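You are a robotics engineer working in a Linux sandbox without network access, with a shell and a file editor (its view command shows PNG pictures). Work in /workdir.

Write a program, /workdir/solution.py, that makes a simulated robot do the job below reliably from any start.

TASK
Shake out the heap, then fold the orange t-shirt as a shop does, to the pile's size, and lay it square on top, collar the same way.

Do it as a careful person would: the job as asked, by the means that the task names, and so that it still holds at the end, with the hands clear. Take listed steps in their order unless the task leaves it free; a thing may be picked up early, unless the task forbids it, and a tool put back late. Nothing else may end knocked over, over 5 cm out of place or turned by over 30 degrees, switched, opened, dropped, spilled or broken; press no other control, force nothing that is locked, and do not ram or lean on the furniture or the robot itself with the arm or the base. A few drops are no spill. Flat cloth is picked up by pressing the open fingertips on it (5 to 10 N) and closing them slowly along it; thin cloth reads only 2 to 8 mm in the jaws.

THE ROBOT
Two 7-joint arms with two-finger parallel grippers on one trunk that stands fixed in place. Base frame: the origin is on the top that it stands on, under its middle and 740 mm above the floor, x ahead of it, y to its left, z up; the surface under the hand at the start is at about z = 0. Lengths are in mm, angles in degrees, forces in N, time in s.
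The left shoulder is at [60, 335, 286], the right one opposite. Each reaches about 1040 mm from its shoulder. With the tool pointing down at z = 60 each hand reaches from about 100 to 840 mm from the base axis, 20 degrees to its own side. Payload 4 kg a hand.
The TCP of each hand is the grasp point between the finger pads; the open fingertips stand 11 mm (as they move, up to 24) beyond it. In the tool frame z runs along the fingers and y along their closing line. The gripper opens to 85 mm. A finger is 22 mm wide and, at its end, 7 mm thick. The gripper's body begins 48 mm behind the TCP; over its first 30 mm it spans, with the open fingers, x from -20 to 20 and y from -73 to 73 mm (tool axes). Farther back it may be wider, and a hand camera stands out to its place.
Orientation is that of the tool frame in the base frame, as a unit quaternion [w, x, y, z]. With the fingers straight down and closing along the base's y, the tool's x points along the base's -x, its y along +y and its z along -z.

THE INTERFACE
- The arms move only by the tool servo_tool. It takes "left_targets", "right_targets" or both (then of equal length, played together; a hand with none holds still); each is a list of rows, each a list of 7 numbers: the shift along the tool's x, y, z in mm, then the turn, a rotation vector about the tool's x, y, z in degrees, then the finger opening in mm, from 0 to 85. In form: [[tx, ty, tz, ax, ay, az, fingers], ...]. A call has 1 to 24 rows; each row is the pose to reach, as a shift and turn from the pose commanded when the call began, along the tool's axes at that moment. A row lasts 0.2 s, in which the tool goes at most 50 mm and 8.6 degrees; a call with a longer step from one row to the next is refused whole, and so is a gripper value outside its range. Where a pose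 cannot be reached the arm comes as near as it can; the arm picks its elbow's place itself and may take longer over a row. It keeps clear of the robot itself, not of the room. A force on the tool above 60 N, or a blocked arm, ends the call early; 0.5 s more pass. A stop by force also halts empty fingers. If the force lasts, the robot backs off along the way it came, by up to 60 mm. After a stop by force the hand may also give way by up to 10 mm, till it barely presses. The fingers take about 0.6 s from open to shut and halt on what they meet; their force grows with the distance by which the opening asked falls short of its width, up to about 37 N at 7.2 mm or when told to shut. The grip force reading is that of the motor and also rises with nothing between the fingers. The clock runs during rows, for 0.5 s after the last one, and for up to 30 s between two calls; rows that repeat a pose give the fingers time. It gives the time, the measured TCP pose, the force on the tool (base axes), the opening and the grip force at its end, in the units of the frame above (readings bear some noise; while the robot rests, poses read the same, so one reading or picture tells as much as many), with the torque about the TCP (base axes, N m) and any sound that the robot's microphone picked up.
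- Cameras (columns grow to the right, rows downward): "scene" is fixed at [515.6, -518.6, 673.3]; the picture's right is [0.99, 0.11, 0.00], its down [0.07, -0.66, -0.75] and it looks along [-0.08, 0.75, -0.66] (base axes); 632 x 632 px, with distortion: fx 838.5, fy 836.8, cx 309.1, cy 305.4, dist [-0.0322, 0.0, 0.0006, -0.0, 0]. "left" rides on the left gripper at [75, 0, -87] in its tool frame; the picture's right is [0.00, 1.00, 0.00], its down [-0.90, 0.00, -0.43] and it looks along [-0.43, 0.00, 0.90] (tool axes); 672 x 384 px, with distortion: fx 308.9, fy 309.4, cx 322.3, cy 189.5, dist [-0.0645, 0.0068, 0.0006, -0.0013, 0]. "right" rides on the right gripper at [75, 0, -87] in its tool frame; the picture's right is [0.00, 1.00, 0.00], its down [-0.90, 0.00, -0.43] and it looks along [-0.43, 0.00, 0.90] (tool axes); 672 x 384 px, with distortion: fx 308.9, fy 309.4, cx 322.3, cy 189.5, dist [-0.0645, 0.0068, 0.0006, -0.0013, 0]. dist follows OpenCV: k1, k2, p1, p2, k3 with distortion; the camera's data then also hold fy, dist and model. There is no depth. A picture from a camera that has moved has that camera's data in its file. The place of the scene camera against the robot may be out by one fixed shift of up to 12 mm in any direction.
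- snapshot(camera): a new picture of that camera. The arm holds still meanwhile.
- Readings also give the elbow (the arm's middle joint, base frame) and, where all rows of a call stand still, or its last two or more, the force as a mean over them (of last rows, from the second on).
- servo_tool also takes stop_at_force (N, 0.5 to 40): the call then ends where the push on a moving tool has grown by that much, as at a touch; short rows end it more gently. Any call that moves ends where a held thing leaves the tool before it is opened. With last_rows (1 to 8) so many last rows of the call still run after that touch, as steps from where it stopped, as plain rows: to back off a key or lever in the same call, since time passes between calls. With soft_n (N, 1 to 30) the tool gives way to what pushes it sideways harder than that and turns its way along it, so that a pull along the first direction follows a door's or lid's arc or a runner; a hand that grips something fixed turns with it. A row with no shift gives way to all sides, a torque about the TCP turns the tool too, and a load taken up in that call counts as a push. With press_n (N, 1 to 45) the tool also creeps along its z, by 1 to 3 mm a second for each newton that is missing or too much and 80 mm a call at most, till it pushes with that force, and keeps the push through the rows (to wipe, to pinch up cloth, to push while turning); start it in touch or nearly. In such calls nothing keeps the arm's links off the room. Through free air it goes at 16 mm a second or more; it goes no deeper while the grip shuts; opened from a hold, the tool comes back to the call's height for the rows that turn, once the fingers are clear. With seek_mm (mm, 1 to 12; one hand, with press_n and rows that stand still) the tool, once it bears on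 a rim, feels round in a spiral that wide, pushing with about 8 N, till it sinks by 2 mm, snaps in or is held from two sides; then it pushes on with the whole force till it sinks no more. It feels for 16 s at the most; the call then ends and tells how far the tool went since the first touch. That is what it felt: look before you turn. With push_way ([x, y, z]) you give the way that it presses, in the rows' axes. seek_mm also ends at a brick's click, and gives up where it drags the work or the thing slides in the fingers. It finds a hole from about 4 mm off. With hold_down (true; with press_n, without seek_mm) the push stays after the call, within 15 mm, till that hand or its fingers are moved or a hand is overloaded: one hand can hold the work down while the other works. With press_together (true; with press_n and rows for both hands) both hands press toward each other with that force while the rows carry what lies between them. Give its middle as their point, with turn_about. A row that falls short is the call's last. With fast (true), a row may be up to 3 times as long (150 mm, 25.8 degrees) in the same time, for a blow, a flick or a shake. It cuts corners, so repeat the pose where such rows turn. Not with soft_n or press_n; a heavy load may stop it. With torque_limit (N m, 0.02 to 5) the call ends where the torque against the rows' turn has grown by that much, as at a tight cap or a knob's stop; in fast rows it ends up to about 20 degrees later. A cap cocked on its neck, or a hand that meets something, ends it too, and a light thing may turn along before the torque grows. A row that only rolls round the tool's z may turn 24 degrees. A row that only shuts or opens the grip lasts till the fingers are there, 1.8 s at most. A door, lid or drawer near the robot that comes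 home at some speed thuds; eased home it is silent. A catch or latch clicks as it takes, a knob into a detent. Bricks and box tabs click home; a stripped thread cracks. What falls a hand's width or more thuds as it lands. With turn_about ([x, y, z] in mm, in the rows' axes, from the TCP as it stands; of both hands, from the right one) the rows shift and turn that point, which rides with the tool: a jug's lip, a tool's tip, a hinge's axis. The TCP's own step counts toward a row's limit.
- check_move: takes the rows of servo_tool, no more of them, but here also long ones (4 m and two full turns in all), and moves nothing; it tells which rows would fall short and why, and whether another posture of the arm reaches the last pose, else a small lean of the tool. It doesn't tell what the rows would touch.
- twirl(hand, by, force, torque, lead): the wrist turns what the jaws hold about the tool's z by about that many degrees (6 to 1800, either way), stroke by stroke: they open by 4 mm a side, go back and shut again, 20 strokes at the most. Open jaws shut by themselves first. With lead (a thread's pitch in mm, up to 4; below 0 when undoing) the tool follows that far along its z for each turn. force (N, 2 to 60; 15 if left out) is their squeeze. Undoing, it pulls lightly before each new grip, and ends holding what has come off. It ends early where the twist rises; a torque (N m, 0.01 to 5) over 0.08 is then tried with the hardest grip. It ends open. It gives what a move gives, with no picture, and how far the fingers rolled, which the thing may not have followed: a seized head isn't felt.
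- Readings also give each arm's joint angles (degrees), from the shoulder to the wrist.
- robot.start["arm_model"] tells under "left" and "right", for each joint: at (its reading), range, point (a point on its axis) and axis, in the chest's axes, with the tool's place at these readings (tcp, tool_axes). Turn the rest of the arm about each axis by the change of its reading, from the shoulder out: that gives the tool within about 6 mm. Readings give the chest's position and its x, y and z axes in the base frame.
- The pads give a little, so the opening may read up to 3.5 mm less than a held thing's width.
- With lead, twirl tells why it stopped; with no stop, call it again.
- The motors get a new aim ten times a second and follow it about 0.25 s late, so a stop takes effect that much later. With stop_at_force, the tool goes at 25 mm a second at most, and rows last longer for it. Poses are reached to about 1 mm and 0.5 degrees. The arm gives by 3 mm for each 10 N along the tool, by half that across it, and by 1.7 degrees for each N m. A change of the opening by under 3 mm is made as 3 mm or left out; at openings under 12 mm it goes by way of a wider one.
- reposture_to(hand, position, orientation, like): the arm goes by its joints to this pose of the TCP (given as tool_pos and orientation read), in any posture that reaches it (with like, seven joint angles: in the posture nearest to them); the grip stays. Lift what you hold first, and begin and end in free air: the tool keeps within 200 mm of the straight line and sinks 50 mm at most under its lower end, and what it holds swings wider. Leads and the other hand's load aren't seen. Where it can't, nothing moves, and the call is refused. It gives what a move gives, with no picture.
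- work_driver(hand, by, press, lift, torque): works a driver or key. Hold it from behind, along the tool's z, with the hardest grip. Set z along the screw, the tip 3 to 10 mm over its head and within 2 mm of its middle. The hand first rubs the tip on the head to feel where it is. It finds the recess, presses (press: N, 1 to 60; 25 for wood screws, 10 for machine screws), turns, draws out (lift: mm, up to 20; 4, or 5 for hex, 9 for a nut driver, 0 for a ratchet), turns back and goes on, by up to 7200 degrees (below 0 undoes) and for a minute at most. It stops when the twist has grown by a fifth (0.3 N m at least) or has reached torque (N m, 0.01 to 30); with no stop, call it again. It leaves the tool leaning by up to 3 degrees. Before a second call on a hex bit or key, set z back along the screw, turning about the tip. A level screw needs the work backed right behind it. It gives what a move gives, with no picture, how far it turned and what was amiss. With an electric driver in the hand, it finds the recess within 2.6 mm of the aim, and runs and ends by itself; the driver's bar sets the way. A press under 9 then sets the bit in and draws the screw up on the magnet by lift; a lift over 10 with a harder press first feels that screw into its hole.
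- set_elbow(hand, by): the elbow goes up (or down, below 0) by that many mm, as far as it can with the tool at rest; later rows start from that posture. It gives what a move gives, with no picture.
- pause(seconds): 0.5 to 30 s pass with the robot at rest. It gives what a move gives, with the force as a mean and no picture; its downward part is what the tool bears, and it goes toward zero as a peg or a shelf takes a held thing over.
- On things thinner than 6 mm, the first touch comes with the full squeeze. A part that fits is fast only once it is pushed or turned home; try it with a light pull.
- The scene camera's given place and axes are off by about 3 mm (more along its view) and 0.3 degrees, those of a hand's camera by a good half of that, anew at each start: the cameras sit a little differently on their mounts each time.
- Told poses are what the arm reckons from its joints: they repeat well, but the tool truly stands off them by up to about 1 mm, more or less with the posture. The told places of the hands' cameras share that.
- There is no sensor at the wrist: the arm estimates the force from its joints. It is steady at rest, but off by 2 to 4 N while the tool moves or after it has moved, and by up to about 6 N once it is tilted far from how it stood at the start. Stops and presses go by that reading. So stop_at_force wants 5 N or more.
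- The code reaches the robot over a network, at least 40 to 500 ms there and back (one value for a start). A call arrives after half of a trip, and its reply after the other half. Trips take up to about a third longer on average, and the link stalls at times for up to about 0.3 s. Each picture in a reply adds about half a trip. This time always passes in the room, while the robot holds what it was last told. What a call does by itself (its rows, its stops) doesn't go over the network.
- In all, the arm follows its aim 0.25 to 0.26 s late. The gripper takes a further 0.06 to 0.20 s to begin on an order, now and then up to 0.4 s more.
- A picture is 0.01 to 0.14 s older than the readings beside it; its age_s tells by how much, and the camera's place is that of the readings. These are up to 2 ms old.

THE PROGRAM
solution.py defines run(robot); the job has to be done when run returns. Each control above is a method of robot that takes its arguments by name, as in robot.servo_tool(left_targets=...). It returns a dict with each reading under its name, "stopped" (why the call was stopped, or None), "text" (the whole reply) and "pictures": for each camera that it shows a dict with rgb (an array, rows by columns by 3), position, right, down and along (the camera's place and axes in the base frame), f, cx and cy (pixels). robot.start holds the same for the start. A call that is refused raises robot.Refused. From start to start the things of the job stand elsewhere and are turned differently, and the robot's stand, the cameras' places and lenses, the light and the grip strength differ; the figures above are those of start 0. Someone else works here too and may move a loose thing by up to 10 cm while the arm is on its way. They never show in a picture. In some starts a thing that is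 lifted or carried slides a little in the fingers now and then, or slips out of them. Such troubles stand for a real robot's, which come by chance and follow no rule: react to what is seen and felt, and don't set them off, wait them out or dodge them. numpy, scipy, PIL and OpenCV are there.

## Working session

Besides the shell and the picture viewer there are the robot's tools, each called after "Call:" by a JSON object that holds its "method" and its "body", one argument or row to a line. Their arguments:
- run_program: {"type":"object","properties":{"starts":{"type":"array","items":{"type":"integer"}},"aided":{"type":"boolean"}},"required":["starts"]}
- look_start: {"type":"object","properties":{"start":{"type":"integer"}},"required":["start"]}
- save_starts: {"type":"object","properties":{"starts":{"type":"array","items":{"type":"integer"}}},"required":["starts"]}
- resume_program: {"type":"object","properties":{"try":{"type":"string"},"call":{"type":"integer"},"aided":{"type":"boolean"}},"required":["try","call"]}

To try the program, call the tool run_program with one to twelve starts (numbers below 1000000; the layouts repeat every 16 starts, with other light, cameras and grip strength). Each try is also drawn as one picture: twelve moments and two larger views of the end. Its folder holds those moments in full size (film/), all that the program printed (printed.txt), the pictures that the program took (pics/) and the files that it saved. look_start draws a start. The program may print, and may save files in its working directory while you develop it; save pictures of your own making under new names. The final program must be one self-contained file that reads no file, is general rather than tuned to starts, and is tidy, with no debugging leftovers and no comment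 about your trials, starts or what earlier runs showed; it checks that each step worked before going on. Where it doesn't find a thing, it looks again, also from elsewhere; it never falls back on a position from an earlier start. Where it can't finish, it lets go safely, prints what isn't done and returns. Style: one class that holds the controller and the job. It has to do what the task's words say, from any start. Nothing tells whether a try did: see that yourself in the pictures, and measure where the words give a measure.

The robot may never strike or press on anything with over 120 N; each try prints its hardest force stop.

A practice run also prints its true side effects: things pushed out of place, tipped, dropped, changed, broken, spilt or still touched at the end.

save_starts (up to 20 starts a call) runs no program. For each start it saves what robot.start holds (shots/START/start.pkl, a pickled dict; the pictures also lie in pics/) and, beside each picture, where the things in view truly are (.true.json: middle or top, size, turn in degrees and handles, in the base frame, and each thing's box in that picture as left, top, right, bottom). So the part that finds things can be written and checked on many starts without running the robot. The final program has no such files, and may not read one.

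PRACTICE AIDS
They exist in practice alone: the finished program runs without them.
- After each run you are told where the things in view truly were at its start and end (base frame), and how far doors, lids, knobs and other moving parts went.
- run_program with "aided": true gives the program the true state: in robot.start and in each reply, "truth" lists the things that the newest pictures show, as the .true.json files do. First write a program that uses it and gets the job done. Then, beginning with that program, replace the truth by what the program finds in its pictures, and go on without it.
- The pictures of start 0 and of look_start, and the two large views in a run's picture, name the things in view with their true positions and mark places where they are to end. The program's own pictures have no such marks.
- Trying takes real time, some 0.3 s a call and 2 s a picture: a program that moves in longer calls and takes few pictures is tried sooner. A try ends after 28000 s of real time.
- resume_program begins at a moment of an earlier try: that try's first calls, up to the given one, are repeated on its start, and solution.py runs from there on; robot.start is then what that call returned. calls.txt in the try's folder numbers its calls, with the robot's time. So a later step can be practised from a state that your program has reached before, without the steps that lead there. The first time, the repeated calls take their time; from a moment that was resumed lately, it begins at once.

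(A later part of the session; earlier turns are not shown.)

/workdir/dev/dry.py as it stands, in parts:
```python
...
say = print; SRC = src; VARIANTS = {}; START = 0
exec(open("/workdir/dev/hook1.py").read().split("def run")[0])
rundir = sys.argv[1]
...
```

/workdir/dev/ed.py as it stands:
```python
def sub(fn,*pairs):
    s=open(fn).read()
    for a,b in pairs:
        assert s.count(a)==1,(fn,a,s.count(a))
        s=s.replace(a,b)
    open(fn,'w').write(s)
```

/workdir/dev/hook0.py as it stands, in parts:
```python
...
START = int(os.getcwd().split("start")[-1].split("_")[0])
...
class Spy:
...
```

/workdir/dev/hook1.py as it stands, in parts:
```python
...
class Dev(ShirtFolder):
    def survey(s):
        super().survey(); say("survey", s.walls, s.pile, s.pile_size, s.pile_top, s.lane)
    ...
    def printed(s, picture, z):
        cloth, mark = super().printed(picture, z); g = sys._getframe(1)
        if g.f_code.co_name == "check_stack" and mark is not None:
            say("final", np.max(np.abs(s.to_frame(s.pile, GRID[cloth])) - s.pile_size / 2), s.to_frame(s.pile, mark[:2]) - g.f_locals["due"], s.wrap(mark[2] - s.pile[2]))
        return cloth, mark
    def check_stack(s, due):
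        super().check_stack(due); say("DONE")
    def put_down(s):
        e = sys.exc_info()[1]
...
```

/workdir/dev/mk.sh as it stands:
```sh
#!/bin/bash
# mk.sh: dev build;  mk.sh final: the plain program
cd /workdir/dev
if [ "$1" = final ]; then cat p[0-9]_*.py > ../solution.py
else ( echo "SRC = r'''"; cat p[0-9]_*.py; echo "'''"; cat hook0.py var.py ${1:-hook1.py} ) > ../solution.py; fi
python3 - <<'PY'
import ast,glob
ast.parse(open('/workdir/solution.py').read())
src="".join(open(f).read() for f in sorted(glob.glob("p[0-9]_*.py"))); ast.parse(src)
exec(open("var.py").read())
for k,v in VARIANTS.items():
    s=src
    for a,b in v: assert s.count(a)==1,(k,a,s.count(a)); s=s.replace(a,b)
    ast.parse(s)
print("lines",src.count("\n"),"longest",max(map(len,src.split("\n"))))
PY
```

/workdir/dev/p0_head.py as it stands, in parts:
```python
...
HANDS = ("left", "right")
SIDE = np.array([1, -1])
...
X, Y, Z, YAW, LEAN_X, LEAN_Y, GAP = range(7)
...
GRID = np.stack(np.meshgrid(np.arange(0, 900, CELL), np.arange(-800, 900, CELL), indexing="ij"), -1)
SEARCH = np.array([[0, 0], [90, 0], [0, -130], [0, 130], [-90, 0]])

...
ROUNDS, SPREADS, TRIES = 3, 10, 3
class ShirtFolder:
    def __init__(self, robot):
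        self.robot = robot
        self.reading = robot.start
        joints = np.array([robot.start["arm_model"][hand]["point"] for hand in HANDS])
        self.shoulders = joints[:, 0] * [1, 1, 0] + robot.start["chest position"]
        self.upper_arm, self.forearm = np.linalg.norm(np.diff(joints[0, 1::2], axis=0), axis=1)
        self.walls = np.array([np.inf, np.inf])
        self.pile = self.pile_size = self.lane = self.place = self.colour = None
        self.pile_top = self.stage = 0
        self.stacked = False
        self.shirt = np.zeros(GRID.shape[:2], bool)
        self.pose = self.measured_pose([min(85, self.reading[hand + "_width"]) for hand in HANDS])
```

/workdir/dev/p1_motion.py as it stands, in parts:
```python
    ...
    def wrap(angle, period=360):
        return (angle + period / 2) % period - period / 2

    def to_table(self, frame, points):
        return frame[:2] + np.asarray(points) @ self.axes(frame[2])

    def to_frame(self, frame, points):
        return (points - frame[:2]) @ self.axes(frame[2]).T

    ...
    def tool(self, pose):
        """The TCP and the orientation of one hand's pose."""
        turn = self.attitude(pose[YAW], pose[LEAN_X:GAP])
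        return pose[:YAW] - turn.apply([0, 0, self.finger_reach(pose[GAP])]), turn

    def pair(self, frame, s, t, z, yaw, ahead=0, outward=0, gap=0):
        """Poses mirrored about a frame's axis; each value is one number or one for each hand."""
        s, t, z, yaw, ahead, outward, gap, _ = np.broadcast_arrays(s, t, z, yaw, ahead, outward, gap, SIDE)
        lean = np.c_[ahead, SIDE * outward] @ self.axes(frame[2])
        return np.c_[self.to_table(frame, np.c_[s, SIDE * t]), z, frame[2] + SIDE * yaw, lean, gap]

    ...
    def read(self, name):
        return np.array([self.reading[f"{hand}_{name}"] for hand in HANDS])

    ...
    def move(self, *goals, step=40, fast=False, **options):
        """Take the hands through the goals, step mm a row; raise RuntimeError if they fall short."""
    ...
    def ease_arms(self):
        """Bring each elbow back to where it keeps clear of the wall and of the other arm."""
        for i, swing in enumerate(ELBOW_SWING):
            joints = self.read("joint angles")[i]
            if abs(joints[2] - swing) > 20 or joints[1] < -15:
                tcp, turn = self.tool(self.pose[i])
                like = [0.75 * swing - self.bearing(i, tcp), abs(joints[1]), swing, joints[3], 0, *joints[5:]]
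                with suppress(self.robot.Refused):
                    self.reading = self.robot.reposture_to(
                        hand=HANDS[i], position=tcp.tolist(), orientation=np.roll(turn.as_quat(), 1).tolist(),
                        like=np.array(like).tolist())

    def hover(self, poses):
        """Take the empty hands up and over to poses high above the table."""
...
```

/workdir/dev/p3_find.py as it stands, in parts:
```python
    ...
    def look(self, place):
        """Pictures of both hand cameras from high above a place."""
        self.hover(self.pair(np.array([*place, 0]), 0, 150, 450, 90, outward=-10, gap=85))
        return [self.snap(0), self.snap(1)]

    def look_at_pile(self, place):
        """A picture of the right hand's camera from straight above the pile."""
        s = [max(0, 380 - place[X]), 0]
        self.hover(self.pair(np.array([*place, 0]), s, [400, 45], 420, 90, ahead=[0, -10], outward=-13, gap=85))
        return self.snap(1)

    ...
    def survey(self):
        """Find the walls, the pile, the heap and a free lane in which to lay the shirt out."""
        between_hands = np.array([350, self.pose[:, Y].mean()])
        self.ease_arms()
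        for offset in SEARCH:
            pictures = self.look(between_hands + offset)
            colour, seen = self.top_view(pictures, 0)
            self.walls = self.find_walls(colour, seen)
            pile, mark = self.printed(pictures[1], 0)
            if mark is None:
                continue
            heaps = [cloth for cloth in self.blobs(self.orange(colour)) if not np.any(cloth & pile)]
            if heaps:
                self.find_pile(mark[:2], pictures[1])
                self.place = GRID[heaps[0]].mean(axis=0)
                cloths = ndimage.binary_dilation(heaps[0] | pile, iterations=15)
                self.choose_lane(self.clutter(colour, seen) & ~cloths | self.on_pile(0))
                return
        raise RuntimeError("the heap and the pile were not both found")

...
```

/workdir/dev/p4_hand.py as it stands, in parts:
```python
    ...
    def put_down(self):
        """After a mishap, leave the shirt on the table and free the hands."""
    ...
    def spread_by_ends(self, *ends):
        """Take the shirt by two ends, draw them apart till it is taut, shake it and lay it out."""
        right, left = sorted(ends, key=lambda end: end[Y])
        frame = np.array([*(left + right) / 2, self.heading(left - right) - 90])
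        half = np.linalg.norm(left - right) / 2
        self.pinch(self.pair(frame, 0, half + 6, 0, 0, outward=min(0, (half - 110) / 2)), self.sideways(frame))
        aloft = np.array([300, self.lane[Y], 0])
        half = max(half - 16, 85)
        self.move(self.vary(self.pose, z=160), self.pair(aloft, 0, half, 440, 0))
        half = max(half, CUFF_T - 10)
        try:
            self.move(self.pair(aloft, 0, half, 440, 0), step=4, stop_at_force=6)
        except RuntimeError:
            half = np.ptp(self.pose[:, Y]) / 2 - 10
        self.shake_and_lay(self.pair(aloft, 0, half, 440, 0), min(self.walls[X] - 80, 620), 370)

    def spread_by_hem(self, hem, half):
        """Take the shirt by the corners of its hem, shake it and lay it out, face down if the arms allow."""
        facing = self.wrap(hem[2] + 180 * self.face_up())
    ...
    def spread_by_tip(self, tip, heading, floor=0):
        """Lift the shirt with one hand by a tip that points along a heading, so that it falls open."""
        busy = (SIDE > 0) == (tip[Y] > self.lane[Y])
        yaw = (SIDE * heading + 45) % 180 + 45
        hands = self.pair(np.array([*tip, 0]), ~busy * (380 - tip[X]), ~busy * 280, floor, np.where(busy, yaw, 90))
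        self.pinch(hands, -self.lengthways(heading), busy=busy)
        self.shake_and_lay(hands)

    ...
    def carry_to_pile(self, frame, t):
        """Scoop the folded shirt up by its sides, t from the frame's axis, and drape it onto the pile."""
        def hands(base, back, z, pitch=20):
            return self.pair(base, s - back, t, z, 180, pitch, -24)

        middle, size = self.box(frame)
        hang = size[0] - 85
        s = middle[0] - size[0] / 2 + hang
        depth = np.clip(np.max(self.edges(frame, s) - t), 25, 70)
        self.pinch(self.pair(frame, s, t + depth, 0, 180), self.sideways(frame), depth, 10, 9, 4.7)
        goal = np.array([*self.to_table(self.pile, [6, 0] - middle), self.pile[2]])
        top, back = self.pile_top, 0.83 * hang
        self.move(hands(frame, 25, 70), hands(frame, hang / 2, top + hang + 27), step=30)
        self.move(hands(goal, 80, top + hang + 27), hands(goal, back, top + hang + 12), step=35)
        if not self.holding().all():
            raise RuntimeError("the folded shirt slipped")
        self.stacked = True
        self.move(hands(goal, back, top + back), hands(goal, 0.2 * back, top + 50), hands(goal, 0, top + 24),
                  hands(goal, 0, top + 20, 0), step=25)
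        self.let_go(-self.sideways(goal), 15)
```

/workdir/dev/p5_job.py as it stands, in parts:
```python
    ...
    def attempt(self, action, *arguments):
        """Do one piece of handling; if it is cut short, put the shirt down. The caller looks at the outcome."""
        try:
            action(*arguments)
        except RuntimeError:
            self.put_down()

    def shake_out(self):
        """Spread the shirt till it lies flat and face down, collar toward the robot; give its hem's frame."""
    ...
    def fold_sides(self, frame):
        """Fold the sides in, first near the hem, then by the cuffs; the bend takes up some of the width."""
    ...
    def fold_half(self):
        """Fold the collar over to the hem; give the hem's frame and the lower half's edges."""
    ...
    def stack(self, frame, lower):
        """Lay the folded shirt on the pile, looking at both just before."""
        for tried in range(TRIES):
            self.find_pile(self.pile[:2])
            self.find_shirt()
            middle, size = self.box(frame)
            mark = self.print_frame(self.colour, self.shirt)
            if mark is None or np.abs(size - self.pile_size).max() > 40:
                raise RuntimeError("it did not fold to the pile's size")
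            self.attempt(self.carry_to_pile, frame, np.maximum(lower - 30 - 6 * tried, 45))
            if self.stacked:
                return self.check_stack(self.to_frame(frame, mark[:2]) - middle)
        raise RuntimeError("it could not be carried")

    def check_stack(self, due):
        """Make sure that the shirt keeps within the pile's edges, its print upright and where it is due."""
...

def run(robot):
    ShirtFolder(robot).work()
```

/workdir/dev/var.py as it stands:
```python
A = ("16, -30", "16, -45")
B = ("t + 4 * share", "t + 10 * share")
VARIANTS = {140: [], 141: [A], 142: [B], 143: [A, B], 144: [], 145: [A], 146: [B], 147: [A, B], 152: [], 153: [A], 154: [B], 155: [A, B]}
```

```bash
cd /workdir/dev; grep -v "truth\|snap" ../runs/019_start147/log.txt | grep -n "" | awk -F'#' '{split($2,a," "); if (a[1]>=138 && a[1]<=172) print}' | cut -c1-250
```

```text
130:#138 [1796s t=296.3] servo fold_in/attempt/turn_flaps n=16 | 524,184,134 F0,1,0 w25.6 E259,151,610 J44,39,43,94,-30,59,12 | 506,-143,36 F0,1,1 w2.9 E316,-205,595 J27,42,12,101,-22,37,-3 
131:#139 [1820s t=300.2] servo fold_in/attempt/turn_flaps n=16 | 524,184,134 F0,0,0 w25.6 E259,150,610 J44,39,43,94,-30,59,12 | 504,-195,134 F-3,0,-2 w25.6 E258,-218,640 J31,32,21,99,-15,52,-7 
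132:#140 [1824s t=302.7] servo find_shirt/look/hover n=7 | 370,151,461 F2,2,1 w84.7 E81,315,706 J50,3,30,76,-11,98,69 | 370,-153,461 F1,-2,0 w85.1 E97,-352,704 J-20,6,-48,74,-4,96,62 
133:#141 [1825s t=304.6] repos fold_in/find_shirt/look/hover/ease_arms n=0 | 369,150,460 F0,1,2 w84.7 E84,322,706 J30,3,9,76,-10,97,67 | 370,-153,461 F1,-2,1 w85.1 E98,-352,704 J-20,7,-48,74,-4,96,61 
136:#144 [1832s t=308.6] servo attempt/turn_flaps/pinch n=7 | 280,188,91 F-1,1,1 w28.9 E175,272,686 J29,18,1,138,-8,24,-18 | 282,-213,90 F-1,0,1 w28.9 E207,-341,680 J-2,21,-31,138,16,25,-46 
137:#145 [1841s t=310.3] servo attempt/turn_flaps/pinch n=5 | 280,188,27 F-1,1,4 w28.9 E257,241,647 J26,31,-4,141,-11,7,-15 | 282,-212,25 F-1,0,0 w28.9 E278,-287,643 J13,32,-14,142,27,8,-54 
138:#146 [1874s t=313.3] servo attempt/turn_flaps/pinch n=7 | 280,176,27 F-1,3,6 w4.8 E265,255,645 J22,31,-9,142,-12,5,-14 | 284,-199,26 F-2,-1,7 w2.5 E287,-305,639 J8,33,-19,141,26,8,-52 
139:#147 [1884s t=314.2] servo attempt/turn_flaps/pinch n=1 | 279,175,37 F0,0,0 w4.0 E252,257,653 J22,29,-8,142,-12,7,-15 | 283,-200,36 F-2,0,0 w2.5 E278,-316,646 J5,32,-22,141,25,11,-51 
140:#148 [1896s t=315.3] servo fold_in/attempt/turn_flaps n=2 | 280,187,36 F0,-1,0 w4.0 E229,218,655 J35,29,3,140,-10,11,-20 | 282,-197,37 F-3,0,0 w2.5 E251,-257,653 J22,29,-11,141,26,12,-60 
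141:#149 [1935s t=320.4] servo fold_in/attempt/turn_flaps n=21 | 280,198,134 F-1,1,0 w26.0 E118,282,700 J44,10,16,135,-5,36,-22 | 282,-197,37 F-3,0,0 w2.5 E252,-257,653 J22,29,-11,141,26,12,-60 
142:#150 [1962s t=325.7] servo fold_in/attempt/turn_flaps n=23 | 280,198,134 F-1,1,0 w26.0 E118,281,700 J44,10,16,135,-5,36,-22 | 282,-184,134 F-1,1,1 w26.4 E151,-318,697 J11,13,-25,132,9,36,-46 
143:#151 [1965s t=328.9] servo find_shirt/look/hover n=7 | 350,150,461 F-1,0,1 w84.7 E69,330,707 J83,-1,60,79,-9,97,66 | 351,-154,461 F-3,1,-1 w85.1 E69,-335,707 J3,2,-20,78,-9,97,66 
144:#152 [1967s t=332.3] repos fold_in/find_shirt/look/hover/ease_arms n=0 | 350,150,461 F-1,0,1 w84.7 E69,330,707 J83,-1,60,79,-8,97,66 | 351,-154,460 F-3,1,-1 w85.1 E70,-335,706 J3,2,-20,78,-9,97,66 
147:#155 [1975s t=336.9] servo attempt/turn_collar/pinch n=6 | 188,92,91 F0,1,3 w34.8 E288,354,639 J170,-34,128,141,1,19,102 | 168,-67,91 F0,2,-1 w35.1 E177,-240,680 J40,21,-30,138,24,20,40 
148:#156 [1987s t=339.4] servo attempt/turn_collar/pinch n=5 | 188,91,27 F0,1,5 w35.1 E372,337,569 J176,-48,134,144,67,8,41 | 169,-67,27 F-2,2,3 w35.1 E177,-145,645 J59,31,-7,142,35,2,31 
149:#157 [2008s t=341.9] servo attempt/turn_collar/pinch n=7 | 199,82,27 F-3,3,12 w4.8 E405,414,511 J164,-58,130,143,76,7,44 | 179,-55,27 F-1,-1,4 w3.6 E105,-113,644 J80,32,11,142,32,-2,27 
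150:#158 [2013s t=342.8] servo attempt/turn_collar/pinch n=1 | 201,82,36 F-1,1,0 w4.4 E403,431,508 J161,-59,125,143,72,11,46 | 180,-55,38 F0,0,1 w3.6 E110,-131,653 J78,29,8,142,32,2,27 
151:#159 [2029s t=345.6] servo fold_half/attempt/turn_collar n=20 | 250,76,99 F0,1,2 w4.4 E365,442,553 J158,-51,106,132,44,34,40 | 239,-70,100 F-1,2,-1 w3.6 E310,-393,619 J-12,38,-59,135,23,18,49 STOP stopped in row 8 (left hand): the arm was blocked
153:#160 [2032s t=346.5] servo attempt/put_down/put_down n=1 | 250,76,99 F0,1,2 w4.4 E365,442,553 J158,-51,106,132,44,34,40 | 239,-70,99 F-1,2,-1 w3.6 E310,-393,619 J-12,38,-59,135,23,18,49 
154:#161 [2039s t=348.3] servo attempt/put_down/put_down n=4 | 242,71,112 F-1,1,2 w30.4 E364,443,554 J157,-51,102,131,41,37,40 | 239,-70,114 F-1,1,1 w30.4 E300,-404,624 J-15,37,-63,134,21,21,49 STOP stopped in row 4 (left hand): the arm was blocked (
155:#162 [2040s t=349.4] servo find_shirt/look/hover n=6 | 234,67,123 F0,1,2 w30.4 E363,443,555 J157,-51,100,131,40,38,41 | 239,-70,126 F-1,0,0 w30.4 E291,-412,628 J-17,36,-66,133,20,24,50 STOP stopped in row 1 (left hand): the arm was blocked (upper
156:#163 [2041s t=350.8] repos fold_half/find_shirt/look/hover/ease_arms n=0 | 232,61,131 F-2,1,1 w30.4 E361,444,557 J157,-51,98,131,39,39,41 | 239,-70,125 F-1,1,0 w30.4 E291,-412,628 J-17,36,-66,133,20,24,50 STOP stopped (left hand): the arm was blo
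157:#164 [2043s t=353.3] repos fold_half/find_shirt/look/hover/ease_arms n=0 | 232,61,131 F-2,1,1 w30.4 E361,444,557 J157,-51,98,131,39,39,41 | 239,-69,126 F-1,0,1 w30.4 E248,-365,661 J-8,28,-50,133,-12,23,83 
158:#165 [2044s t=354.4] servo find_shirt/look/hover n=11 | 230,59,143 F-2,2,1 w85.1 E358,444,560 J157,-50,96,130,37,41,42 | 243,-73,138 F1,-1,1 w85.1 E231,-368,668 J-10,25,-51,132,-12,27,82 STOP stopped in row 2 (left hand): the arm was blocked (upp
160:#166 [2044s t=355.2] servo put_down/put_down n=1 | 229,59,142 F-2,2,2 w85.1 E358,444,560 J157,-50,96,130,37,41,42 | 243,-72,138 F1,0,1 w84.7 E231,-368,668 J-10,25,-51,132,-12,27,82 
161:#167 [2046s t=356.3] servo put_down/put_down n=4 | 224,58,150 F-1,1,1 w30.8 E357,445,561 J157,-50,94,129,36,43,42 | 244,-76,146 F1,-1,-1 w30.0 E222,-372,672 J-12,24,-52,132,-13,29,83 STOP stopped in row 2 (left hand): the arm was blocked (upper a
162:#168 [2047s t=357.3] servo find_shirt/look/hover n=6 | 217,54,164 F-1,2,2 w43.5 E355,445,563 J156,-50,91,128,34,45,43 | 244,-76,162 F0,0,2 w43.5 E202,-376,679 J-15,21,-55,130,-14,32,83 STOP stopped in row 2 (left hand): the arm was blocked (upper
163:#169 [2049s t=358.7] repos shake_out/find_shirt/look/hover/ease_arms n=0 | 214,51,170 F-1,1,2 w43.5 E354,446,564 J156,-50,90,128,34,45,43 | 244,-76,162 F0,1,0 w44.1 E201,-376,680 J-15,21,-55,130,-14,32,83 STOP stopped (left hand): the arm was blo
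164:#170 [2050s t=359.7] servo find_shirt/look/hover n=10 | 212,50,183 F0,2,4 w85.1 E349,446,569 J156,-48,87,127,32,47,43 | 249,-79,175 F1,-1,1 w85.1 E186,-377,685 J-17,19,-56,129,-14,36,82 STOP stopped in row 2 (left hand): the arm was blocked (uppe
166:#171 [2051s t=360.6] servo put_down/put_down n=1 | 212,50,183 F0,2,4 w85.1 E349,446,569 J156,-49,87,127,32,47,43 | 249,-79,175 F0,0,1 w85.1 E184,-377,685 J-17,19,-56,129,-15,36,83 
167:#172 [2052s t=361.7] servo put_down/put_down n=4 | 209,50,190 F0,1,2 w30.0 E348,447,570 J156,-48,86,126,31,49,44 | 251,-83,184 F0,1,0 w30.0 E173,-379,688 J-20,18,-57,128,-16,38,84 STOP stopped in row 3 (left hand): the arm was blocked (upper arm 
```

```bash
cd /workdir/dev; diff <(sed -n "1,/^'''/p" ../runs/018_start128/solution.py) <(sed -n "1,/^'''/p" ../runs/019_start140/solution.py); grep -A3 "^VARIANTS\|^A = \|^B = " ../runs/018_start128/solution.py | head; cat neat.py; cat stage.py; cat rep.py; cat off.py
```

```text
643,644c643,644
<         crease = (min(40, self.walls[X] - 15 - frame[X]) - length) / 2
<         self.move(*[self.pair(frame, crease - (crease - s) * np.cos(np.pi * share), SIDE * t,
---
>         crease = (min(34, self.walls[X] - 15 - frame[X]) - length) / 2
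>         self.move(*[self.pair(frame, crease - (crease - s) * np.cos(np.pi * share), SIDE * t + 4 * share,
657c657
<         hang = size[0] - 90
---
>         hang = size[0] - 85
708,709c708,709
<         self.fold_in(frame, (-76, -64), half - 4, 10, 0)
<         self.fold_in(frame, (-LENGTH, -150), half - 15, 16, -15)
---
>         self.fold_in(frame, (-76, -64), half, 10, 0)
>         self.fold_in(frame, (-LENGTH, -150), half - 15, 16, -30)
VARIANTS = {129: [D82], 131: [D82], 133: [D82], 135: [D82], 137: [D82], 139: [D82]}
for _old, _new in VARIANTS.get(START, []):
    assert SRC.count(_old) == 1, _old
    SRC = SRC.replace(_old, _new)
"""neat.py RUN [starts]: squareness and stereo heights of the packets"""
from off import *
import re
ims=[]
sel=sys.argv[2].split(",") if len(sys.argv)>2 else None
def one(d):
    f=folder(num(d)); L=open(d+"/log.txt").read().split("\n")
    files=[x for x in sorted(glob.glob(d+"/pics/*.png")) if "/000_" not in x]; n=0; out=[]
    for l in L:
        if re.match(r"#\d+ snap",l): n+=1
        if l.startswith("packet "):
            N=[float(x) for x in re.findall(r"-?\d+\.?\d*",l)]; fr=np.array(N[:3])
            pics=[load(x) for x in files[n-2:n]]; c,_=f.top_view(pics,12)
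            m=[b for b in f.blobs(f.orange(c)) if f.sample(b,fr[:2])][0]; P=GRID[m].astype(np.float32)
            (_,(a,b),_)=cv2.minAreaRect(P)
            q=f.to_frame(fr,P); hem=-N[5]
            w=[np.ptp(q[abs(q[:,0]-s)<2,1])+2 for s in (-80,0,70)]
            print(num(d),f"size {np.ptp(q,axis=0).round()+2} fill {m.sum()*4/(a+2)/(b+2):.3f} overhang {q[:,0].max()-hem:.0f} widths {np.round(w)}")
            o=dict(x=(fr[0]-135,fr[0]+135),y=(fr[1]-125,fr[1]+125),zoom=2)
            out+=[show(c,label=str(num(d)),**o)]
    return out
for d in sorted(glob.glob(f"/workdir/runs/{sys.argv[1]}*"),key=lambda d:(d.split("/")[-1][:3],num(d))):
    if not sel or str(num(d)) in sel: ims+=one(d)
sheet(ims,6)
"""stage.py RUN tag[,tag] [cols]: top views of the picture pair just before each log line that starts with tag (tag:k = only k-th)"""
from off import *
import re
ims=[]
sel=sys.argv[4].split(",") if len(sys.argv)>4 else None
for d in sorted(glob.glob(f"/workdir/runs/{sys.argv[1]}*"),key=lambda d:(d.split("/")[-1][:3],num(d))):
    if sel and str(num(d)) not in sel: continue
    f=folder(num(d)); L=open(d+"/log.txt").read().split("\n")
    files=[x for x in sorted(glob.glob(d+"/pics/*.png")) if "/000_" not in x]
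    for tag in sys.argv[2].split(","):
        name,*k=tag.split(":"); hits=[]; n=0
        for l in L:
            if re.match(r"#\d+ snap",l): n+=1
            if l.startswith(name+" "): hits.append(n)
        if k: hits=hits[int(k[0]):][:1]
        for n in hits:
            fs=[x for x in files[n-2:n] if "scene" not in x]
            if name=="final": fs=fs[-1:]
            pics=[load(x) for x in fs]
            z={"final":55,"packet":12,"strip":8}.get(name,4)
            c,_=f.top_view(pics,z); m=np.mean([p["position"][:2] for p in pics],axis=0)
            hx,hy={"strip":(250,150),"packet":(160,150),"final":(180,180)}.get(name,(260,270))
            marks=[]
            if name=="final":
                p=PILE[num(d)%16]; m=np.array(p[:2]); marks=[f.to_table(np.array([p[0],p[1],p[2]+90.]),np.array([[1,1],[1,-1],[-1,-1],[-1,1]])*[114.5,94.5])]
            ims.append(show(c,marks,x=(m[0]-hx,m[0]+hx),y=(m[1]-hy,m[1]+hy),zoom={"final":1.8,"packet":1.8}.get(name,float(__import__("os").environ.get("Z",0.95))),label=f"{num(d)} {tag}"))
sheet(ims,int(sys.argv[3]) if len(sys.argv)>3 else 6)
"""rep.py RUN: one-line-per-event compact report"""
from off import *
import re,ast
for d in sorted(glob.glob(f"/workdir/runs/{sys.argv[1]}*"),key=lambda d:(d.split("/")[-1][:3],num(d))):
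    f=folder(num(d)); T=None; out=[]; p=PILE[num(d)%16]; P=np.array([p[0],p[1],p[2]+90.]); w=""
    for l in open(d+"/log.txt"):
        l=l.rstrip(); tag=l.split(" ")[0]; N=[float(x) for x in re.findall(r"-?\d+\.?\d*",l)]
        if l.startswith("   truth"): T=ast.literal_eval(l[9:])
        if "carry_to_pile/pinch n=1 " in l: out.append("w"+"/".join(re.findall(r" w([0-9.]+)",l)))
        if "STOP" in l and "changed by as much" not in l: out.append("\n     "+l.split(" ")[0]+" "+l.split(" ")[4]+" "+re.sub(r"hand out of reach, approached as far as the arm can|; the commanded.*","",l[l.index("STOP"):])[:130]+"\n    ")
        if tag=="hem": out.append("h" if "None" not in l else "e")
        if tag=="open": out.append(f"open {N[3]:.0f}x{N[4]:.0f}")
        if tag=="flap": out.append("f")
        if tag=="strip": out.append("strip "+",".join(f"{a+b:.0f}" for a,b in zip(N[5::2],N[6::2])))
        if tag=="packet": out.append(f"| packet {N[3]:.0f}x{N[4]:.0f}"+(f" top {T['top_z']}" if T else ""))
        if tag=="final":
            out.append(f"| final {','.join(f'{x:.0f}' for x in N)}")
            if T: n=f.to_frame(P,np.array(T['neck'][:2])); out.append(f"neck {n[0]:.0f},{n[1]:.0f} top {T['top_z']-42}")
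        if tag=="survey": S=np.array(N[2:5])
        if tag=="aligned":
            A=f.to_frame(P,f.to_table(S,np.array(N).reshape(-1,2))); s=sorted(A[[1,3],0]); t=sorted(A[[4,5],1]); out.append(f"s{s[0]:.0f}..{s[1]:.0f} t{t[0]:.0f}..{t[1]:.0f} = {s[1]-s[0]:.0f}x{t[1]-t[0]:.0f}")
        if tag in("Interrupted:","Starting","DONE","Not") or "Error" in tag: out.append("<"+l[:70]+">")
    print(num(d),*out)
"""offline access to the class"""
import pickle, glob, sys
from vis import load, sheet
from mos import pairs
src = "".join(open(f"/workdir/dev/{f}").read() for f in sorted(x.split("/")[-1] for x in glob.glob("/workdir/dev/p[0-9]_*.py")))
exec(compile(src, "sol", "exec"))
class Fake:
    Refused = ValueError
    def __init__(s, k): s.start = pickle.load(open(f"/workdir/shots/{k % 16}/start.pkl", "rb"))
WX = {8: 591, 10: 641, 2: 741, 7: 741, 11: 741, 13: 741}
WY = {6: 226, 11: 226, 12: 226, 2: 326, 10: 426, 13: 426, 8: 476, 9: 476, 7: 526}
PILE = [(269,-360,-57),(360,-370,-71),(346,-325,-81),(427,-438,-86),(298,-408,-95),(435,-417,-105),(288,-421,-65),(319,-172,-100),(310,-152,-110),(396,-211,-121),(331,-203,-73),(463,-404,-95),(342,-460,-100),(433,-255,-55),(368,-376,-105),(384,-376,-118)]
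def num(d): return int(d.split("start")[-1].split("_")[0])
def folder(k, walls=True):
    f = ShirtFolder(Fake(k))
    if walls: f.walls = np.array([WX.get(k % 16, 691), WY.get(k % 16, 276) + 205.])
    return f
def show(colour, marks=(), x=(60, 760), y=(-320, 320), label="", zoom=1.5, masks=()):
    im = np.clip(np.exp(colour) * [105, 92, 80], 0, 255).astype(np.uint8)
    im = cv2.resize(im, None, fx=zoom, fy=zoom, interpolation=cv2.INTER_CUBIC)
    px = lambda p: (int(round(((p[1] + 800) / CELL + .5) * zoom - .5)), int(round((p[0] / CELL + .5) * zoom - .5)))
    for m, c in masks:
        cs, _ = cv2.findContours(cv2.resize(m.astype(np.uint8), None, fx=zoom, fy=zoom, interpolation=cv2.INTER_NEAREST), cv2.RETR_LIST, cv2.CHAIN_APPROX_NONE)
        cv2.drawContours(im, cs, -1, c, 1)
    for m in marks:
        m = np.asarray(m)
        if m.ndim == 1: cv2.circle(im, px(m), 3, (0, 255, 255), -1)
        else: cv2.polylines(im, [np.array([px(p) for p in m])], len(m) > 2, (0, 255, 0), 1)
    a, b = px((x[0], y[0])), px((x[1], y[1]))
    im = np.ascontiguousarray(im[max(a[1], 0):b[1], max(a[0], 0):b[0]][::-1, ::-1])
    cv2.putText(im, label, (4, im.shape[0] - 6), 0, 0.45, (255, 255, 0))
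    return im
```

```bash
cd /workdir/dev; mkdir -p old/019; cp p[0-9]_*.py old/019/; cat > /tmp/e.py <<'EOF'
from ed import sub
sub("p1_motion.py",
('''        """Bring each elbow back to where it keeps clear of the wall and of the other arm."""
''','''        """Bring each arm back to the posture in which its wrist has room and its elbow keeps clear."""
'''),
('''or joints[1] < -15:
                tcp, turn = self.tool(self.pose[i])
                like = [0.75 * swing - self.bearing(i, tcp), abs(joints[1]), swing, joints[3], 0, *joints[5:]]
''','''or min(joints[1], joints[5]) < -15:
                tcp, turn = self.tool(self.pose[i])
                bearing = self.bearing(i, tcp)
                like = [0.75 * swing - bearing, abs(joints[1]), swing, joints[3], 0, abs(joints[5]),
                        180 + bearing - SIDE[i] * self.pose[i, YAW]]
'''),
('''        except RuntimeError:
            self.ease_arms()
''','''        except RuntimeError:
            for hand in HANDS:
                with suppress(self.robot.Refused):
                    self.reading = self.robot.set_elbow(hand=hand, by=150)
            self.ease_arms()
'''))
sub("p3_find.py",
('''        """Pictures of both hand cameras from high above a place."""
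        self.hover(self.pair(np.array([*place, 0]), 0, 150, 450, 90, outward=-10, gap=85))
''','''        """Pictures of both hand cameras from high above a place, with the elbows ahead of the shoulders."""
        self.hover(self.pair(np.array([*place, 0]), max(0, 420 - place[X]), 150, 450, 90, outward=-10, gap=85))
'''),
("between_hands = np.array([350, self.pose[:, Y].mean()])","between_hands = np.array([420, self.pose[:, Y].mean()])"))
sub("p0_head.py",
("SEARCH = np.array([[0, 0], [90, 0], [0, -130], [0, 130], [-90, 0]])","SEARCH = np.array([[0, 0], [90, 0], [0, -130], [0, 130], [-90, 0]])"),
("self.lane = self.place = self.colour = None","self.lane = self.place = self.colour = self.print_due = None"))
sub("p4_hand.py",
("SIDE * t + 4 * share","SIDE * t + 6 * share"),
("def hands(base, back, z, pitch=20):","def hands(base, back, z, pitch):"),
('''        self.move(hands(frame, 25, 70), hands(frame, hang / 2, top + hang + 27), step=30)
        self.move(hands(goal, 80, top + hang + 27), hands(goal, back, top + hang + 12), step=35)
''','''        self.move(hands(frame, 25, 70, 14), hands(frame, hang / 2, top + hang + 27, 8), step=30)
        self.move(hands(goal, 80, top + hang + 27, 4), hands(goal, back, top + hang + 12, 4), step=35)
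'''),
('''        self.move(hands(goal, back, top + back), hands(goal, 0.2 * back, top + 50), hands(goal, 0, top + 24),
                  hands(goal, 0, top + 20, 0), step=25)
''','''        self.move(hands(goal, back, top + back, 6), hands(goal, 0.2 * back, top + 50, 20),
                  hands(goal, 0, top + 24, 20), hands(goal, 0, top + 20, 0), step=25)
'''),
('''            self.move(self.pair(aloft, 0, half, 440, 0), step=4, stop_at_force=6)
        except RuntimeError:
            half = np.ptp(self.pose[:, Y]) / 2 - 10
''','''            self.move(self.pair(aloft, 0, half, 440, 0), step=4, stop_at_force=6)
            half -= 3
        except RuntimeError:
            half = np.ptp(self.pose[:, Y]) / 2 - 10
'''))
s=open("p5_job.py").read()
a=s.index("            self.attempt(self.carry_to_pile"); b=s.index("\n\ndef run(robot)")
s=s[:a]+'''            self.print_due = self.to_frame(frame, mark[:2]) - middle
            self.attempt(self.carry_to_pile, frame, np.maximum(lower - 30 - 6 * tried, 45))
            if self.stacked:
                return
        raise RuntimeError("it could not be carried")

    def lies_square(self):
        """Whether the shirt keeps within the pile's edges, its print upright and where it is due."""
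        cloth, mark = self.printed(self.look_at_pile(self.pile[:2]), self.pile_top + 15)
        if mark is None or abs(self.wrap(mark[2] - self.pile[2])) > 25:
            return False
        beyond = np.abs(self.to_frame(self.pile, GRID[cloth])) - self.pile_size / 2
        return max(beyond.max(), np.abs(self.to_frame(self.pile, mark[:2]) - self.print_due).max()) < 25

    def unstack(self):
        """Lift the shirt off the pile by its collar and lay it in the lane."""
        collar = self.to_table(self.pile, [self.pile_size[0] / 2 - 18, 0])
        self.spread_by_tip(collar, self.pile[2], self.pile_top + 3)
        self.stacked = False

    def work(self):
        """Do the job; where a step cannot be mended, shake the shirt out anew."""
        for rounds_left in reversed(range(ROUNDS)):
            try:
                if not self.stacked:
                    undone = "shaken out, folded or stacked"
                    if self.lane is None:
                        self.survey()
                    frame = self.shake_out()
                    undone = "folded or stacked"
                    self.fold_sides(frame)
                    frame, lower = self.fold_half()
                    undone = "stacked"
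                    self.stack(frame, lower)
                undone = "seen to lie square on the pile"
                if self.lies_square():
                    return
                report = "The shirt does not lie square on the pile."
                if rounds_left:
                    self.unstack()
            except (RuntimeError, ValueError) as trouble:
                report = f"The shirt is not {undone}: {trouble}."
                self.put_down()
        print(report)
'''+s[b:]
s=s.replace("half - 15, 16, -30","half - 19, 16, -24")
open("p5_job.py","w").write(s)
sub("hook1.py",
('''g.f_code.co_name == "check_stack"''','''g.f_code.co_name == "lies_square"'''),
('''g.f_locals["due"]''','s.print_due'),
('''    def check_stack(s, due):
        super().check_stack(due); say("DONE")
''','''    def lies_square(s):
        r = super().lies_square(); say("DONE" if r else "Not square"); return r
'''))
EOF
PYTHONPATH=. python /tmp/e.py; echo 'VARIANTS = {}' > var.py; bash mk.sh; cat dry.py; python dry.py 017_start114 2>&1 | tail
```

```text
lines 786 longest 117
from off import *
import time, traceback
np.set_printoptions(precision=1, suppress=True, legacy="1.25")
say = print; SRC = src; VARIANTS = {}; START = 0
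exec(open("/workdir/dev/hook1.py").read().split("def run")[0])
rundir = sys.argv[1]
class Dry(Fake):
    def __init__(s):
        Fake.__init__(s, num(rundir)); s.t = 0
        P = [x for x in sorted(glob.glob(f"/workdir/runs/{rundir}/pics/*.png")) if "/000_" not in x and "scene" not in x]
        S = [l for l in open(f"/workdir/runs/{rundir}/log.txt") if " snap " in l]
        P = [p for p, l in zip(P, S) if "turn_flaps" not in l]
        s.pics = P + P[3:] * 3
    def snapshot(s, camera): return {"pictures": {camera: load(s.pics.pop(0))}}
    def reposture_to(s, **k): return s.start
    def servo_tool(s, left_targets, right_targets, fast=False, **k):
        for rows in (left_targets, right_targets):
            r = np.vstack([np.zeros(7), rows]); R = Rotation.from_rotvec(r[:, 3:6], degrees=True)
            assert np.linalg.norm(np.diff(r[:, :3], axis=0), axis=1).max() <= 50 * (3 if fast else 1)
            assert np.degrees((R[:-1].inv() * R[1:]).magnitude()).max() <= 8.6 * (3 if fast else 1)
        s.t += 0.2 * len(rows) + 0.7
        return dict(s.start, left_width=max(7, left_targets[-1][6]), right_width=max(7, right_targets[-1][6]))
d = Dry(); f = Dev(d); t = time.time()
f.work(); print("sim", d.t, "cpu", time.time() - t)
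f.spread_by_tip(np.array([250., 100]), 170); f.spread_by_tip(np.array([450., -350]), 10, 45); print(f.pose)
flap [-239.5 -226.4] [94.2 89.7]
strip [591.1  40.2  -1.1] 436.1153015680154 176.12290570890272 [[79.0, 77.0], [86.0, 86.0], [92.0, 92.0], [88.0, 88.0], [81.0, 83.0]]
packet [495.   41.1  -1.1] [216.  190.2] [-96.1  -1. ] [467.   43.3   1.2]
final 9.831477590188882 [ 7.3 -1.3] -6.384112006754293
DONE
sim 132.4 cpu 5.830528736114502
tip (array([250., 100.]), 170)
tip (array([ 450., -350.]), 10, 45)
[[569.  181.2  81.   90.    0.    0.   26. ]
 [639.  -98.8  81.  -80.    0.    0.   26. ]]
```

```bash
cd /workdir/dev; cat > hook_res.py <<'EOF'
def run(robot):
    np.set_printoptions(precision=1, suppress=True, legacy="1.25")
    try:
        f = ShirtFolder(Spy(robot)); f.walls = np.array([691., 481.]); f.pile_top = 40
        if START == 143:
            f.look_at_pile(np.array([384., -376])); f.look(np.array([350., 0]))
        else:
            f.pose[:, GAP] = 0; f.put_down(); f.look(np.array([350., 0]))
    except Exception: say(traceback.format_exc()[-900:])
EOF
bash mk.sh hook_res.py
```

```text
lines 786 longest 117
```

Call:
{"method": "resume_program", "body": {
  "try": "019_start143",
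  "call": 82
}}

```text
start 143: the program crashed; ended at 163 s after 0 calls; force stops 0; side effects: none; picture: runs/020_start143/film.png
truly, at the start (base frame, mm): orange t-shirt middle [545.0, 68.0, 32.0], its own corners (two of the hem, then the upper outer ends) [[473.0, 34.0, 1.0], [538.0, 69.0, 1.0], [628.0, -6.0, 1.0], [465.0, 119.0, 1.0]], the middle of its top edge [632.0, 78.0, 5.0], 21% lying open; folded orange t-shirt middle [384.0, -376.0, 31.0], turned -118.0 degrees; folded orange t-shirt middle [393.0, -373.0, 10.0], turned -121.0 degrees; blue plug middle [361.0, 276.0, 6.0], turned -179.0 degrees; yellow plug middle [394.0, 276.0, 6.0], turned -1.0 degrees; blue plug middle [319.0, 276.0, 6.0], turned -1.0 degrees; black plug middle [286.0, 276.0, 6.0], turned -179.0 degrees; yellow plug middle [436.0, 276.0, 6.0], turned -179.0 degrees; black plug middle [244.0, 276.0, 6.0], turned -1.0 degrees; red plug middle [211.0, 276.0, 6.0], turned -179.0 degrees; blue lead middle [340.0, 358.0, 3.0]; yellow lead middle [415.0, 358.0, 3.0]; black lead middle [265.0, 358.0, 3.0]
truly, at the end (base frame, mm): orange t-shirt middle [382.0, -375.0, 56.0], its own corners (two of the hem, then the upper outer ends) [[470.0, -394.0, 48.0], [432.0, -445.0, 47.0], [411.0, -359.0, 51.0], [426.0, -406.0, 55.0]], the middle of its top edge [485.0, -433.0, 43.0], 26% lying open; folded orange t-shirt middle [384.0, -376.0, 31.0], turned -118.0 degrees; folded orange t-shirt middle [393.0, -373.0, 10.0], turned -121.0 degrees; green plug middle [399.0, -646.0, 6.0], turned -180.0 degrees; duster middle [250.0, -703.0, 17.0], its own corners [[194.0, -683.0, 3.0], [227.0, -771.0, 3.0], [353.0, -780.0, 3.0], [266.0, -552.0, 7.0]], 46% lying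 open
Traceback (most recent call last):
  File "solution.py", line 815, in run
    np.set_printoptions(precision=1, suppress=True, legacy="1.25")
    ^^
NameError: name 'np' is not defined
```

Call:
{"method": "resume_program", "body": {
  "try": "019_start147",
  "call": 159
}}

```text
start 147: the program crashed; ended at 346 s after 0 calls; force stops 0; side effects: club tee is still touched; picture: runs/021_start147/film.png
truly, at the start (base frame, mm): orange t-shirt middle [562.0, -39.0, 32.0], its own corners (two of the hem, then the upper outer ends) [[483.0, -28.0, 1.0], [556.0, -35.0, 1.0], [590.0, -146.0, 1.0], [523.0, 47.0, 1.0]], the middle of its top edge [640.0, -78.0, 5.0], 21% lying open; yellow plug middle [436.0, 276.0, 6.0], turned -179.0 degrees; yellow plug middle [394.0, 276.0, 6.0], turned -1.0 degrees; folded orange t-shirt middle [427.0, -438.0, 31.0], turned -86.0 degrees; blue plug middle [361.0, 276.0, 6.0], turned -179.0 degrees; blue plug middle [319.0, 276.0, 6.0], turned -1.0 degrees; folded orange t-shirt middle [439.0, -431.0, 10.0], turned -88.0 degrees; black plug middle [286.0, 276.0, 6.0], turned -179.0 degrees; yellow lead middle [415.0, 358.0, 3.0]; blue lead middle [340.0, 358.0, 3.0]; black plug middle [244.0, 276.0, 6.0], turned -1.0 degrees; red plug middle [211.0, 276.0, 6.0], turned -179.0 degrees; black lead middle [265.0, 358.0, 3.0]
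truly, at the end (base frame, mm): orange t-shirt middle [362.0, -4.0, 18.0], its own corners (two of the hem, then the upper outer ends) [[571.0, 18.0, 7.0], [552.0, -73.0, 6.0], [290.0, 49.0, 35.0], [234.0, -19.0, 49.0]], the middle of its top edge [210.0, 4.0, 70.0], 40% lying open; black plug middle [244.0, 276.0, 6.0], turned -1.0 degrees; black plug middle [286.0, 276.0, 6.0], turned -179.0 degrees; red plug middle [211.0, 276.0, 6.0], turned -179.0 degrees; blue plug middle [319.0, 276.0, 6.0], turned -1.0 degrees; blue plug middle [361.0, 276.0, 6.0], turned -179.0 degrees; yellow plug middle [394.0, 276.0, 6.0], turned -1.0 degrees; yellow plug middle [436.0, 276.0, 6.0], turned -179.0 degrees; black lead middle [265.0, 358.0, 3.0]; blue lead middle [340.0, 358.0, 3.0]; yellow lead middle [415.0, 358.0, 3.0]; folded orange t-shirt middle [439.0, -431.0, 10.0], turned -88.0 degrees
Traceback (most recent call last):
  File "solution.py", line 815, in run
    np.set_printoptions(precision=1, suppress=True, legacy="1.25")
    ^^
NameError: name 'np' is not defined
```

```bash
cd /workdir/dev; sed -i '1i exec(compile(SRC, "sol", "exec"))' hook_res.py; bash mk.sh hook_res.py
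```

```text
lines 786 longest 117
```

Call:
{"method": "resume_program", "body": {
  "try": "019_start147",
  "call": 159
}}

```text
start 147: the program ran to its end; ended at 370 s after 10 calls; force stops 0; side effects: none; picture: runs/022_start147/film.png
truly, at the start (base frame, mm): orange t-shirt middle [562.0, -39.0, 32.0], its own corners (two of the hem, then the upper outer ends) [[483.0, -28.0, 1.0], [556.0, -35.0, 1.0], [590.0, -146.0, 1.0], [523.0, 47.0, 1.0]], the middle of its top edge [640.0, -78.0, 5.0], 21% lying open; yellow plug middle [436.0, 276.0, 6.0], turned -179.0 degrees; yellow plug middle [394.0, 276.0, 6.0], turned -1.0 degrees; folded orange t-shirt middle [427.0, -438.0, 31.0], turned -86.0 degrees; blue plug middle [361.0, 276.0, 6.0], turned -179.0 degrees; blue plug middle [319.0, 276.0, 6.0], turned -1.0 degrees; folded orange t-shirt middle [439.0, -431.0, 10.0], turned -88.0 degrees; black plug middle [286.0, 276.0, 6.0], turned -179.0 degrees; yellow lead middle [415.0, 358.0, 3.0]; blue lead middle [340.0, 358.0, 3.0]; black plug middle [244.0, 276.0, 6.0], turned -1.0 degrees; red plug middle [211.0, 276.0, 6.0], turned -179.0 degrees; black lead middle [265.0, 358.0, 3.0]
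truly, at the end (base frame, mm): orange t-shirt middle [354.0, -3.0, 9.0], its own corners (two of the hem, then the upper outer ends) [[571.0, 18.0, 7.0], [552.0, -73.0, 6.0], [251.0, 56.0, 17.0], [210.0, -20.0, 6.0]], the middle of its top edge [160.0, 13.0, 2.0], 47% lying open
```

Call:
{"method": "resume_program", "body": {
  "try": "019_start143",
  "call": 82
}}

```text
start 143: the program ran to its end; ended at 187 s after 10 calls; force stops 0; side effects: none; picture: runs/023_start143/film.png
truly, at the start (base frame, mm): orange t-shirt middle [545.0, 68.0, 32.0], its own corners (two of the hem, then the upper outer ends) [[473.0, 34.0, 1.0], [538.0, 69.0, 1.0], [628.0, -6.0, 1.0], [465.0, 119.0, 1.0]], the middle of its top edge [632.0, 78.0, 5.0], 21% lying open; folded orange t-shirt middle [384.0, -376.0, 31.0], turned -118.0 degrees; folded orange t-shirt middle [393.0, -373.0, 10.0], turned -121.0 degrees; blue plug middle [361.0, 276.0, 6.0], turned -179.0 degrees; yellow plug middle [394.0, 276.0, 6.0], turned -1.0 degrees; blue plug middle [319.0, 276.0, 6.0], turned -1.0 degrees; black plug middle [286.0, 276.0, 6.0], turned -179.0 degrees; yellow plug middle [436.0, 276.0, 6.0], turned -179.0 degrees; black plug middle [244.0, 276.0, 6.0], turned -1.0 degrees; red plug middle [211.0, 276.0, 6.0], turned -179.0 degrees; blue lead middle [340.0, 358.0, 3.0]; yellow lead middle [415.0, 358.0, 3.0]; black lead middle [265.0, 358.0, 3.0]
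truly, at the end (base frame, mm): orange t-shirt middle [382.0, -375.0, 56.0], its own corners (two of the hem, then the upper outer ends) [[470.0, -394.0, 48.0], [432.0, -445.0, 47.0], [411.0, -359.0, 51.0], [426.0, -406.0, 55.0]], the middle of its top edge [485.0, -433.0, 43.0], 26% lying open
```

```bash
cd /workdir/runs; cut -c1-330 022_*/log.txt 023_*/log.txt | grep -v truth
```

```text
#1 [7s t=346.4] servo put_down n=1 | 250,76,99 F0,1,2 w4.4 E365,442,553 J158,-51,106,132,44,34,40 | 239,-70,99 F-1,2,-1 w3.6 E310,-393,619 J-12,38,-59,135,23,18,49 
#2 [19s t=348.3] servo put_down n=4 | 242,71,113 F-1,1,2 w30.4 E363,443,555 J157,-51,102,132,41,37,40 | 239,-70,114 F-1,1,1 w30.4 E299,-405,624 J-15,37,-63,134,21,21,49 STOP stopped in row 4 (left hand): the arm was blocked (upper arm on something outside); the commanded pose is now the measured one
#3 [20s t=349.4] servo look/hover n=6 | 235,67,124 F0,1,2 w30.4 E362,444,556 J157,-51,100,131,40,38,41 | 238,-70,125 F-1,0,0 w30.4 E291,-412,628 J-17,36,-66,133,20,24,50 STOP stopped in row 1 (left hand): the arm was blocked (upper arm on something outside); the commanded pose is now the measured one
#4 [23s t=352.2] set_e _run_code/look/hover n=0 | 236,68,123 F-1,2,1 w30.4 E268,353,651 J169,-30,130,131,-8,31,94 | 238,-70,125 F-1,0,0 w30.4 E291,-412,628 J-17,36,-66,134,20,23,50  STOP left hand out of reach, approached as far as the arm can: row 1
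#5 [26s t=355.9] set_e _run_code/look/hover n=0 | 236,68,123 F-1,2,2 w30.4 E268,354,651 J169,-30,130,131,-8,31,94 | 238,-70,125 F0,0,1 w30.4 E190,-285,684 J21,19,-10,135,-46,32,118  STOP right hand out of reach, approached as far as the arm can: row 1
#6 [35s t=363.8] repos look/hover/ease_arms n=0 | 234,66,123 F-1,2,3 w30.4 E234,309,669 J9,25,-28,129,-28,34,112 | 238,-70,125 F0,0,1 w30.4 E190,-285,684 J21,19,-10,135,-46,32,118 
#7 [38s t=366.5] repos look/hover/ease_arms n=0 | 234,66,123 F-1,2,3 w30.4 E234,309,669 J9,25,-28,129,-28,34,112 | 238,-70,125 F1,0,0 w30.4 E248,-365,661 J-8,28,-50,134,-13,23,83 
#8 [42s t=369.4] servo look/hover n=11 | 420,152,461 F0,1,1 w85.1 E135,326,700 J7,10,-15,68,-7,98,66 | 420,-152,461 F0,-1,1 w85.1 E154,-359,695 J-13,14,-44,67,1,98,60 
#9 snap left look
#10 snap right look
#1 [5s t=165.8] servo look_at_pile/hover n=8 | 408,-84,353 F0,0,-2 w65.1 E185,204,668 J47,25,10,69,-20,79,33 | 382,-440,342 F-2,1,-1 w66.0 E210,-691,442 J-65,69,-131,89,-132,-118,176  STOP right hand out of reach, approached as far as the arm can: row 5 (row 5: joint 6, 7 at its end (1 is at the shoulder); short by 11.0 mm and 5
#2 [6s t=166.8] set_e _run_code/look_at_pile/hover n=0 | 408,-84,353 F0,0,-2 w65.1 E185,203,667 J47,25,10,69,-20,80,33 | 382,-440,342 F-2,1,-1 w66.0 E210,-691,442 J-65,69,-131,89,-132,-117,175  STOP left hand out of reach, approached as far as the arm can: row 1
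#3 [7s t=167.7] set_e _run_code/look_at_pile/hover n=0 | 408,-84,353 F0,0,-2 w65.1 E185,203,667 J47,25,10,69,-20,80,33 | 382,-440,342 F-2,1,-1 w66.0 E210,-691,442 J-65,69,-131,89,-132,-117,175  STOP right hand out of reach, approached as far as the arm can: row 1
#4 [19s t=179.7] repos look_at_pile/hover/ease_arms n=0 | 408,-84,353 F0,1,-2 w65.1 E185,203,667 J47,25,10,69,-20,80,33 | 382,-440,342 F0,1,-3 w66.0 E78,-531,655 J-82,30,-81,89,13,88,46 
#5 [22s t=181.9] servo look_at_pile/hover n=8 | 385,26,432 F-2,-1,-1 w85.2 E132,274,697 J41,12,8,71,-12,90,55 | 386,-424,430 F1,0,-2 w84.9 E144,-554,632 J-67,35,-90,69,21,113,74 
#6 [24s t=184.2] repos look_at_pile/hover/ease_arms n=0 | 385,25,431 F-2,-1,0 w85.2 E132,274,697 J41,12,8,71,-12,90,55 | 385,-423,430 F0,1,-2 w85.2 E129,-458,681 J-58,21,-56,69,5,109,94 
#7 snap right look_at_pile
#8 [27s t=186.4] servo look/hover n=5 | 421,151,462 F0,0,0 w85.2 E132,298,699 J28,11,12,67,-12,100,72 | 420,-152,460 F1,2,-1 w85.2 E168,-377,690 J-20,17,-57,67,6,98,56 
#9 snap left look
#10 snap right look
```

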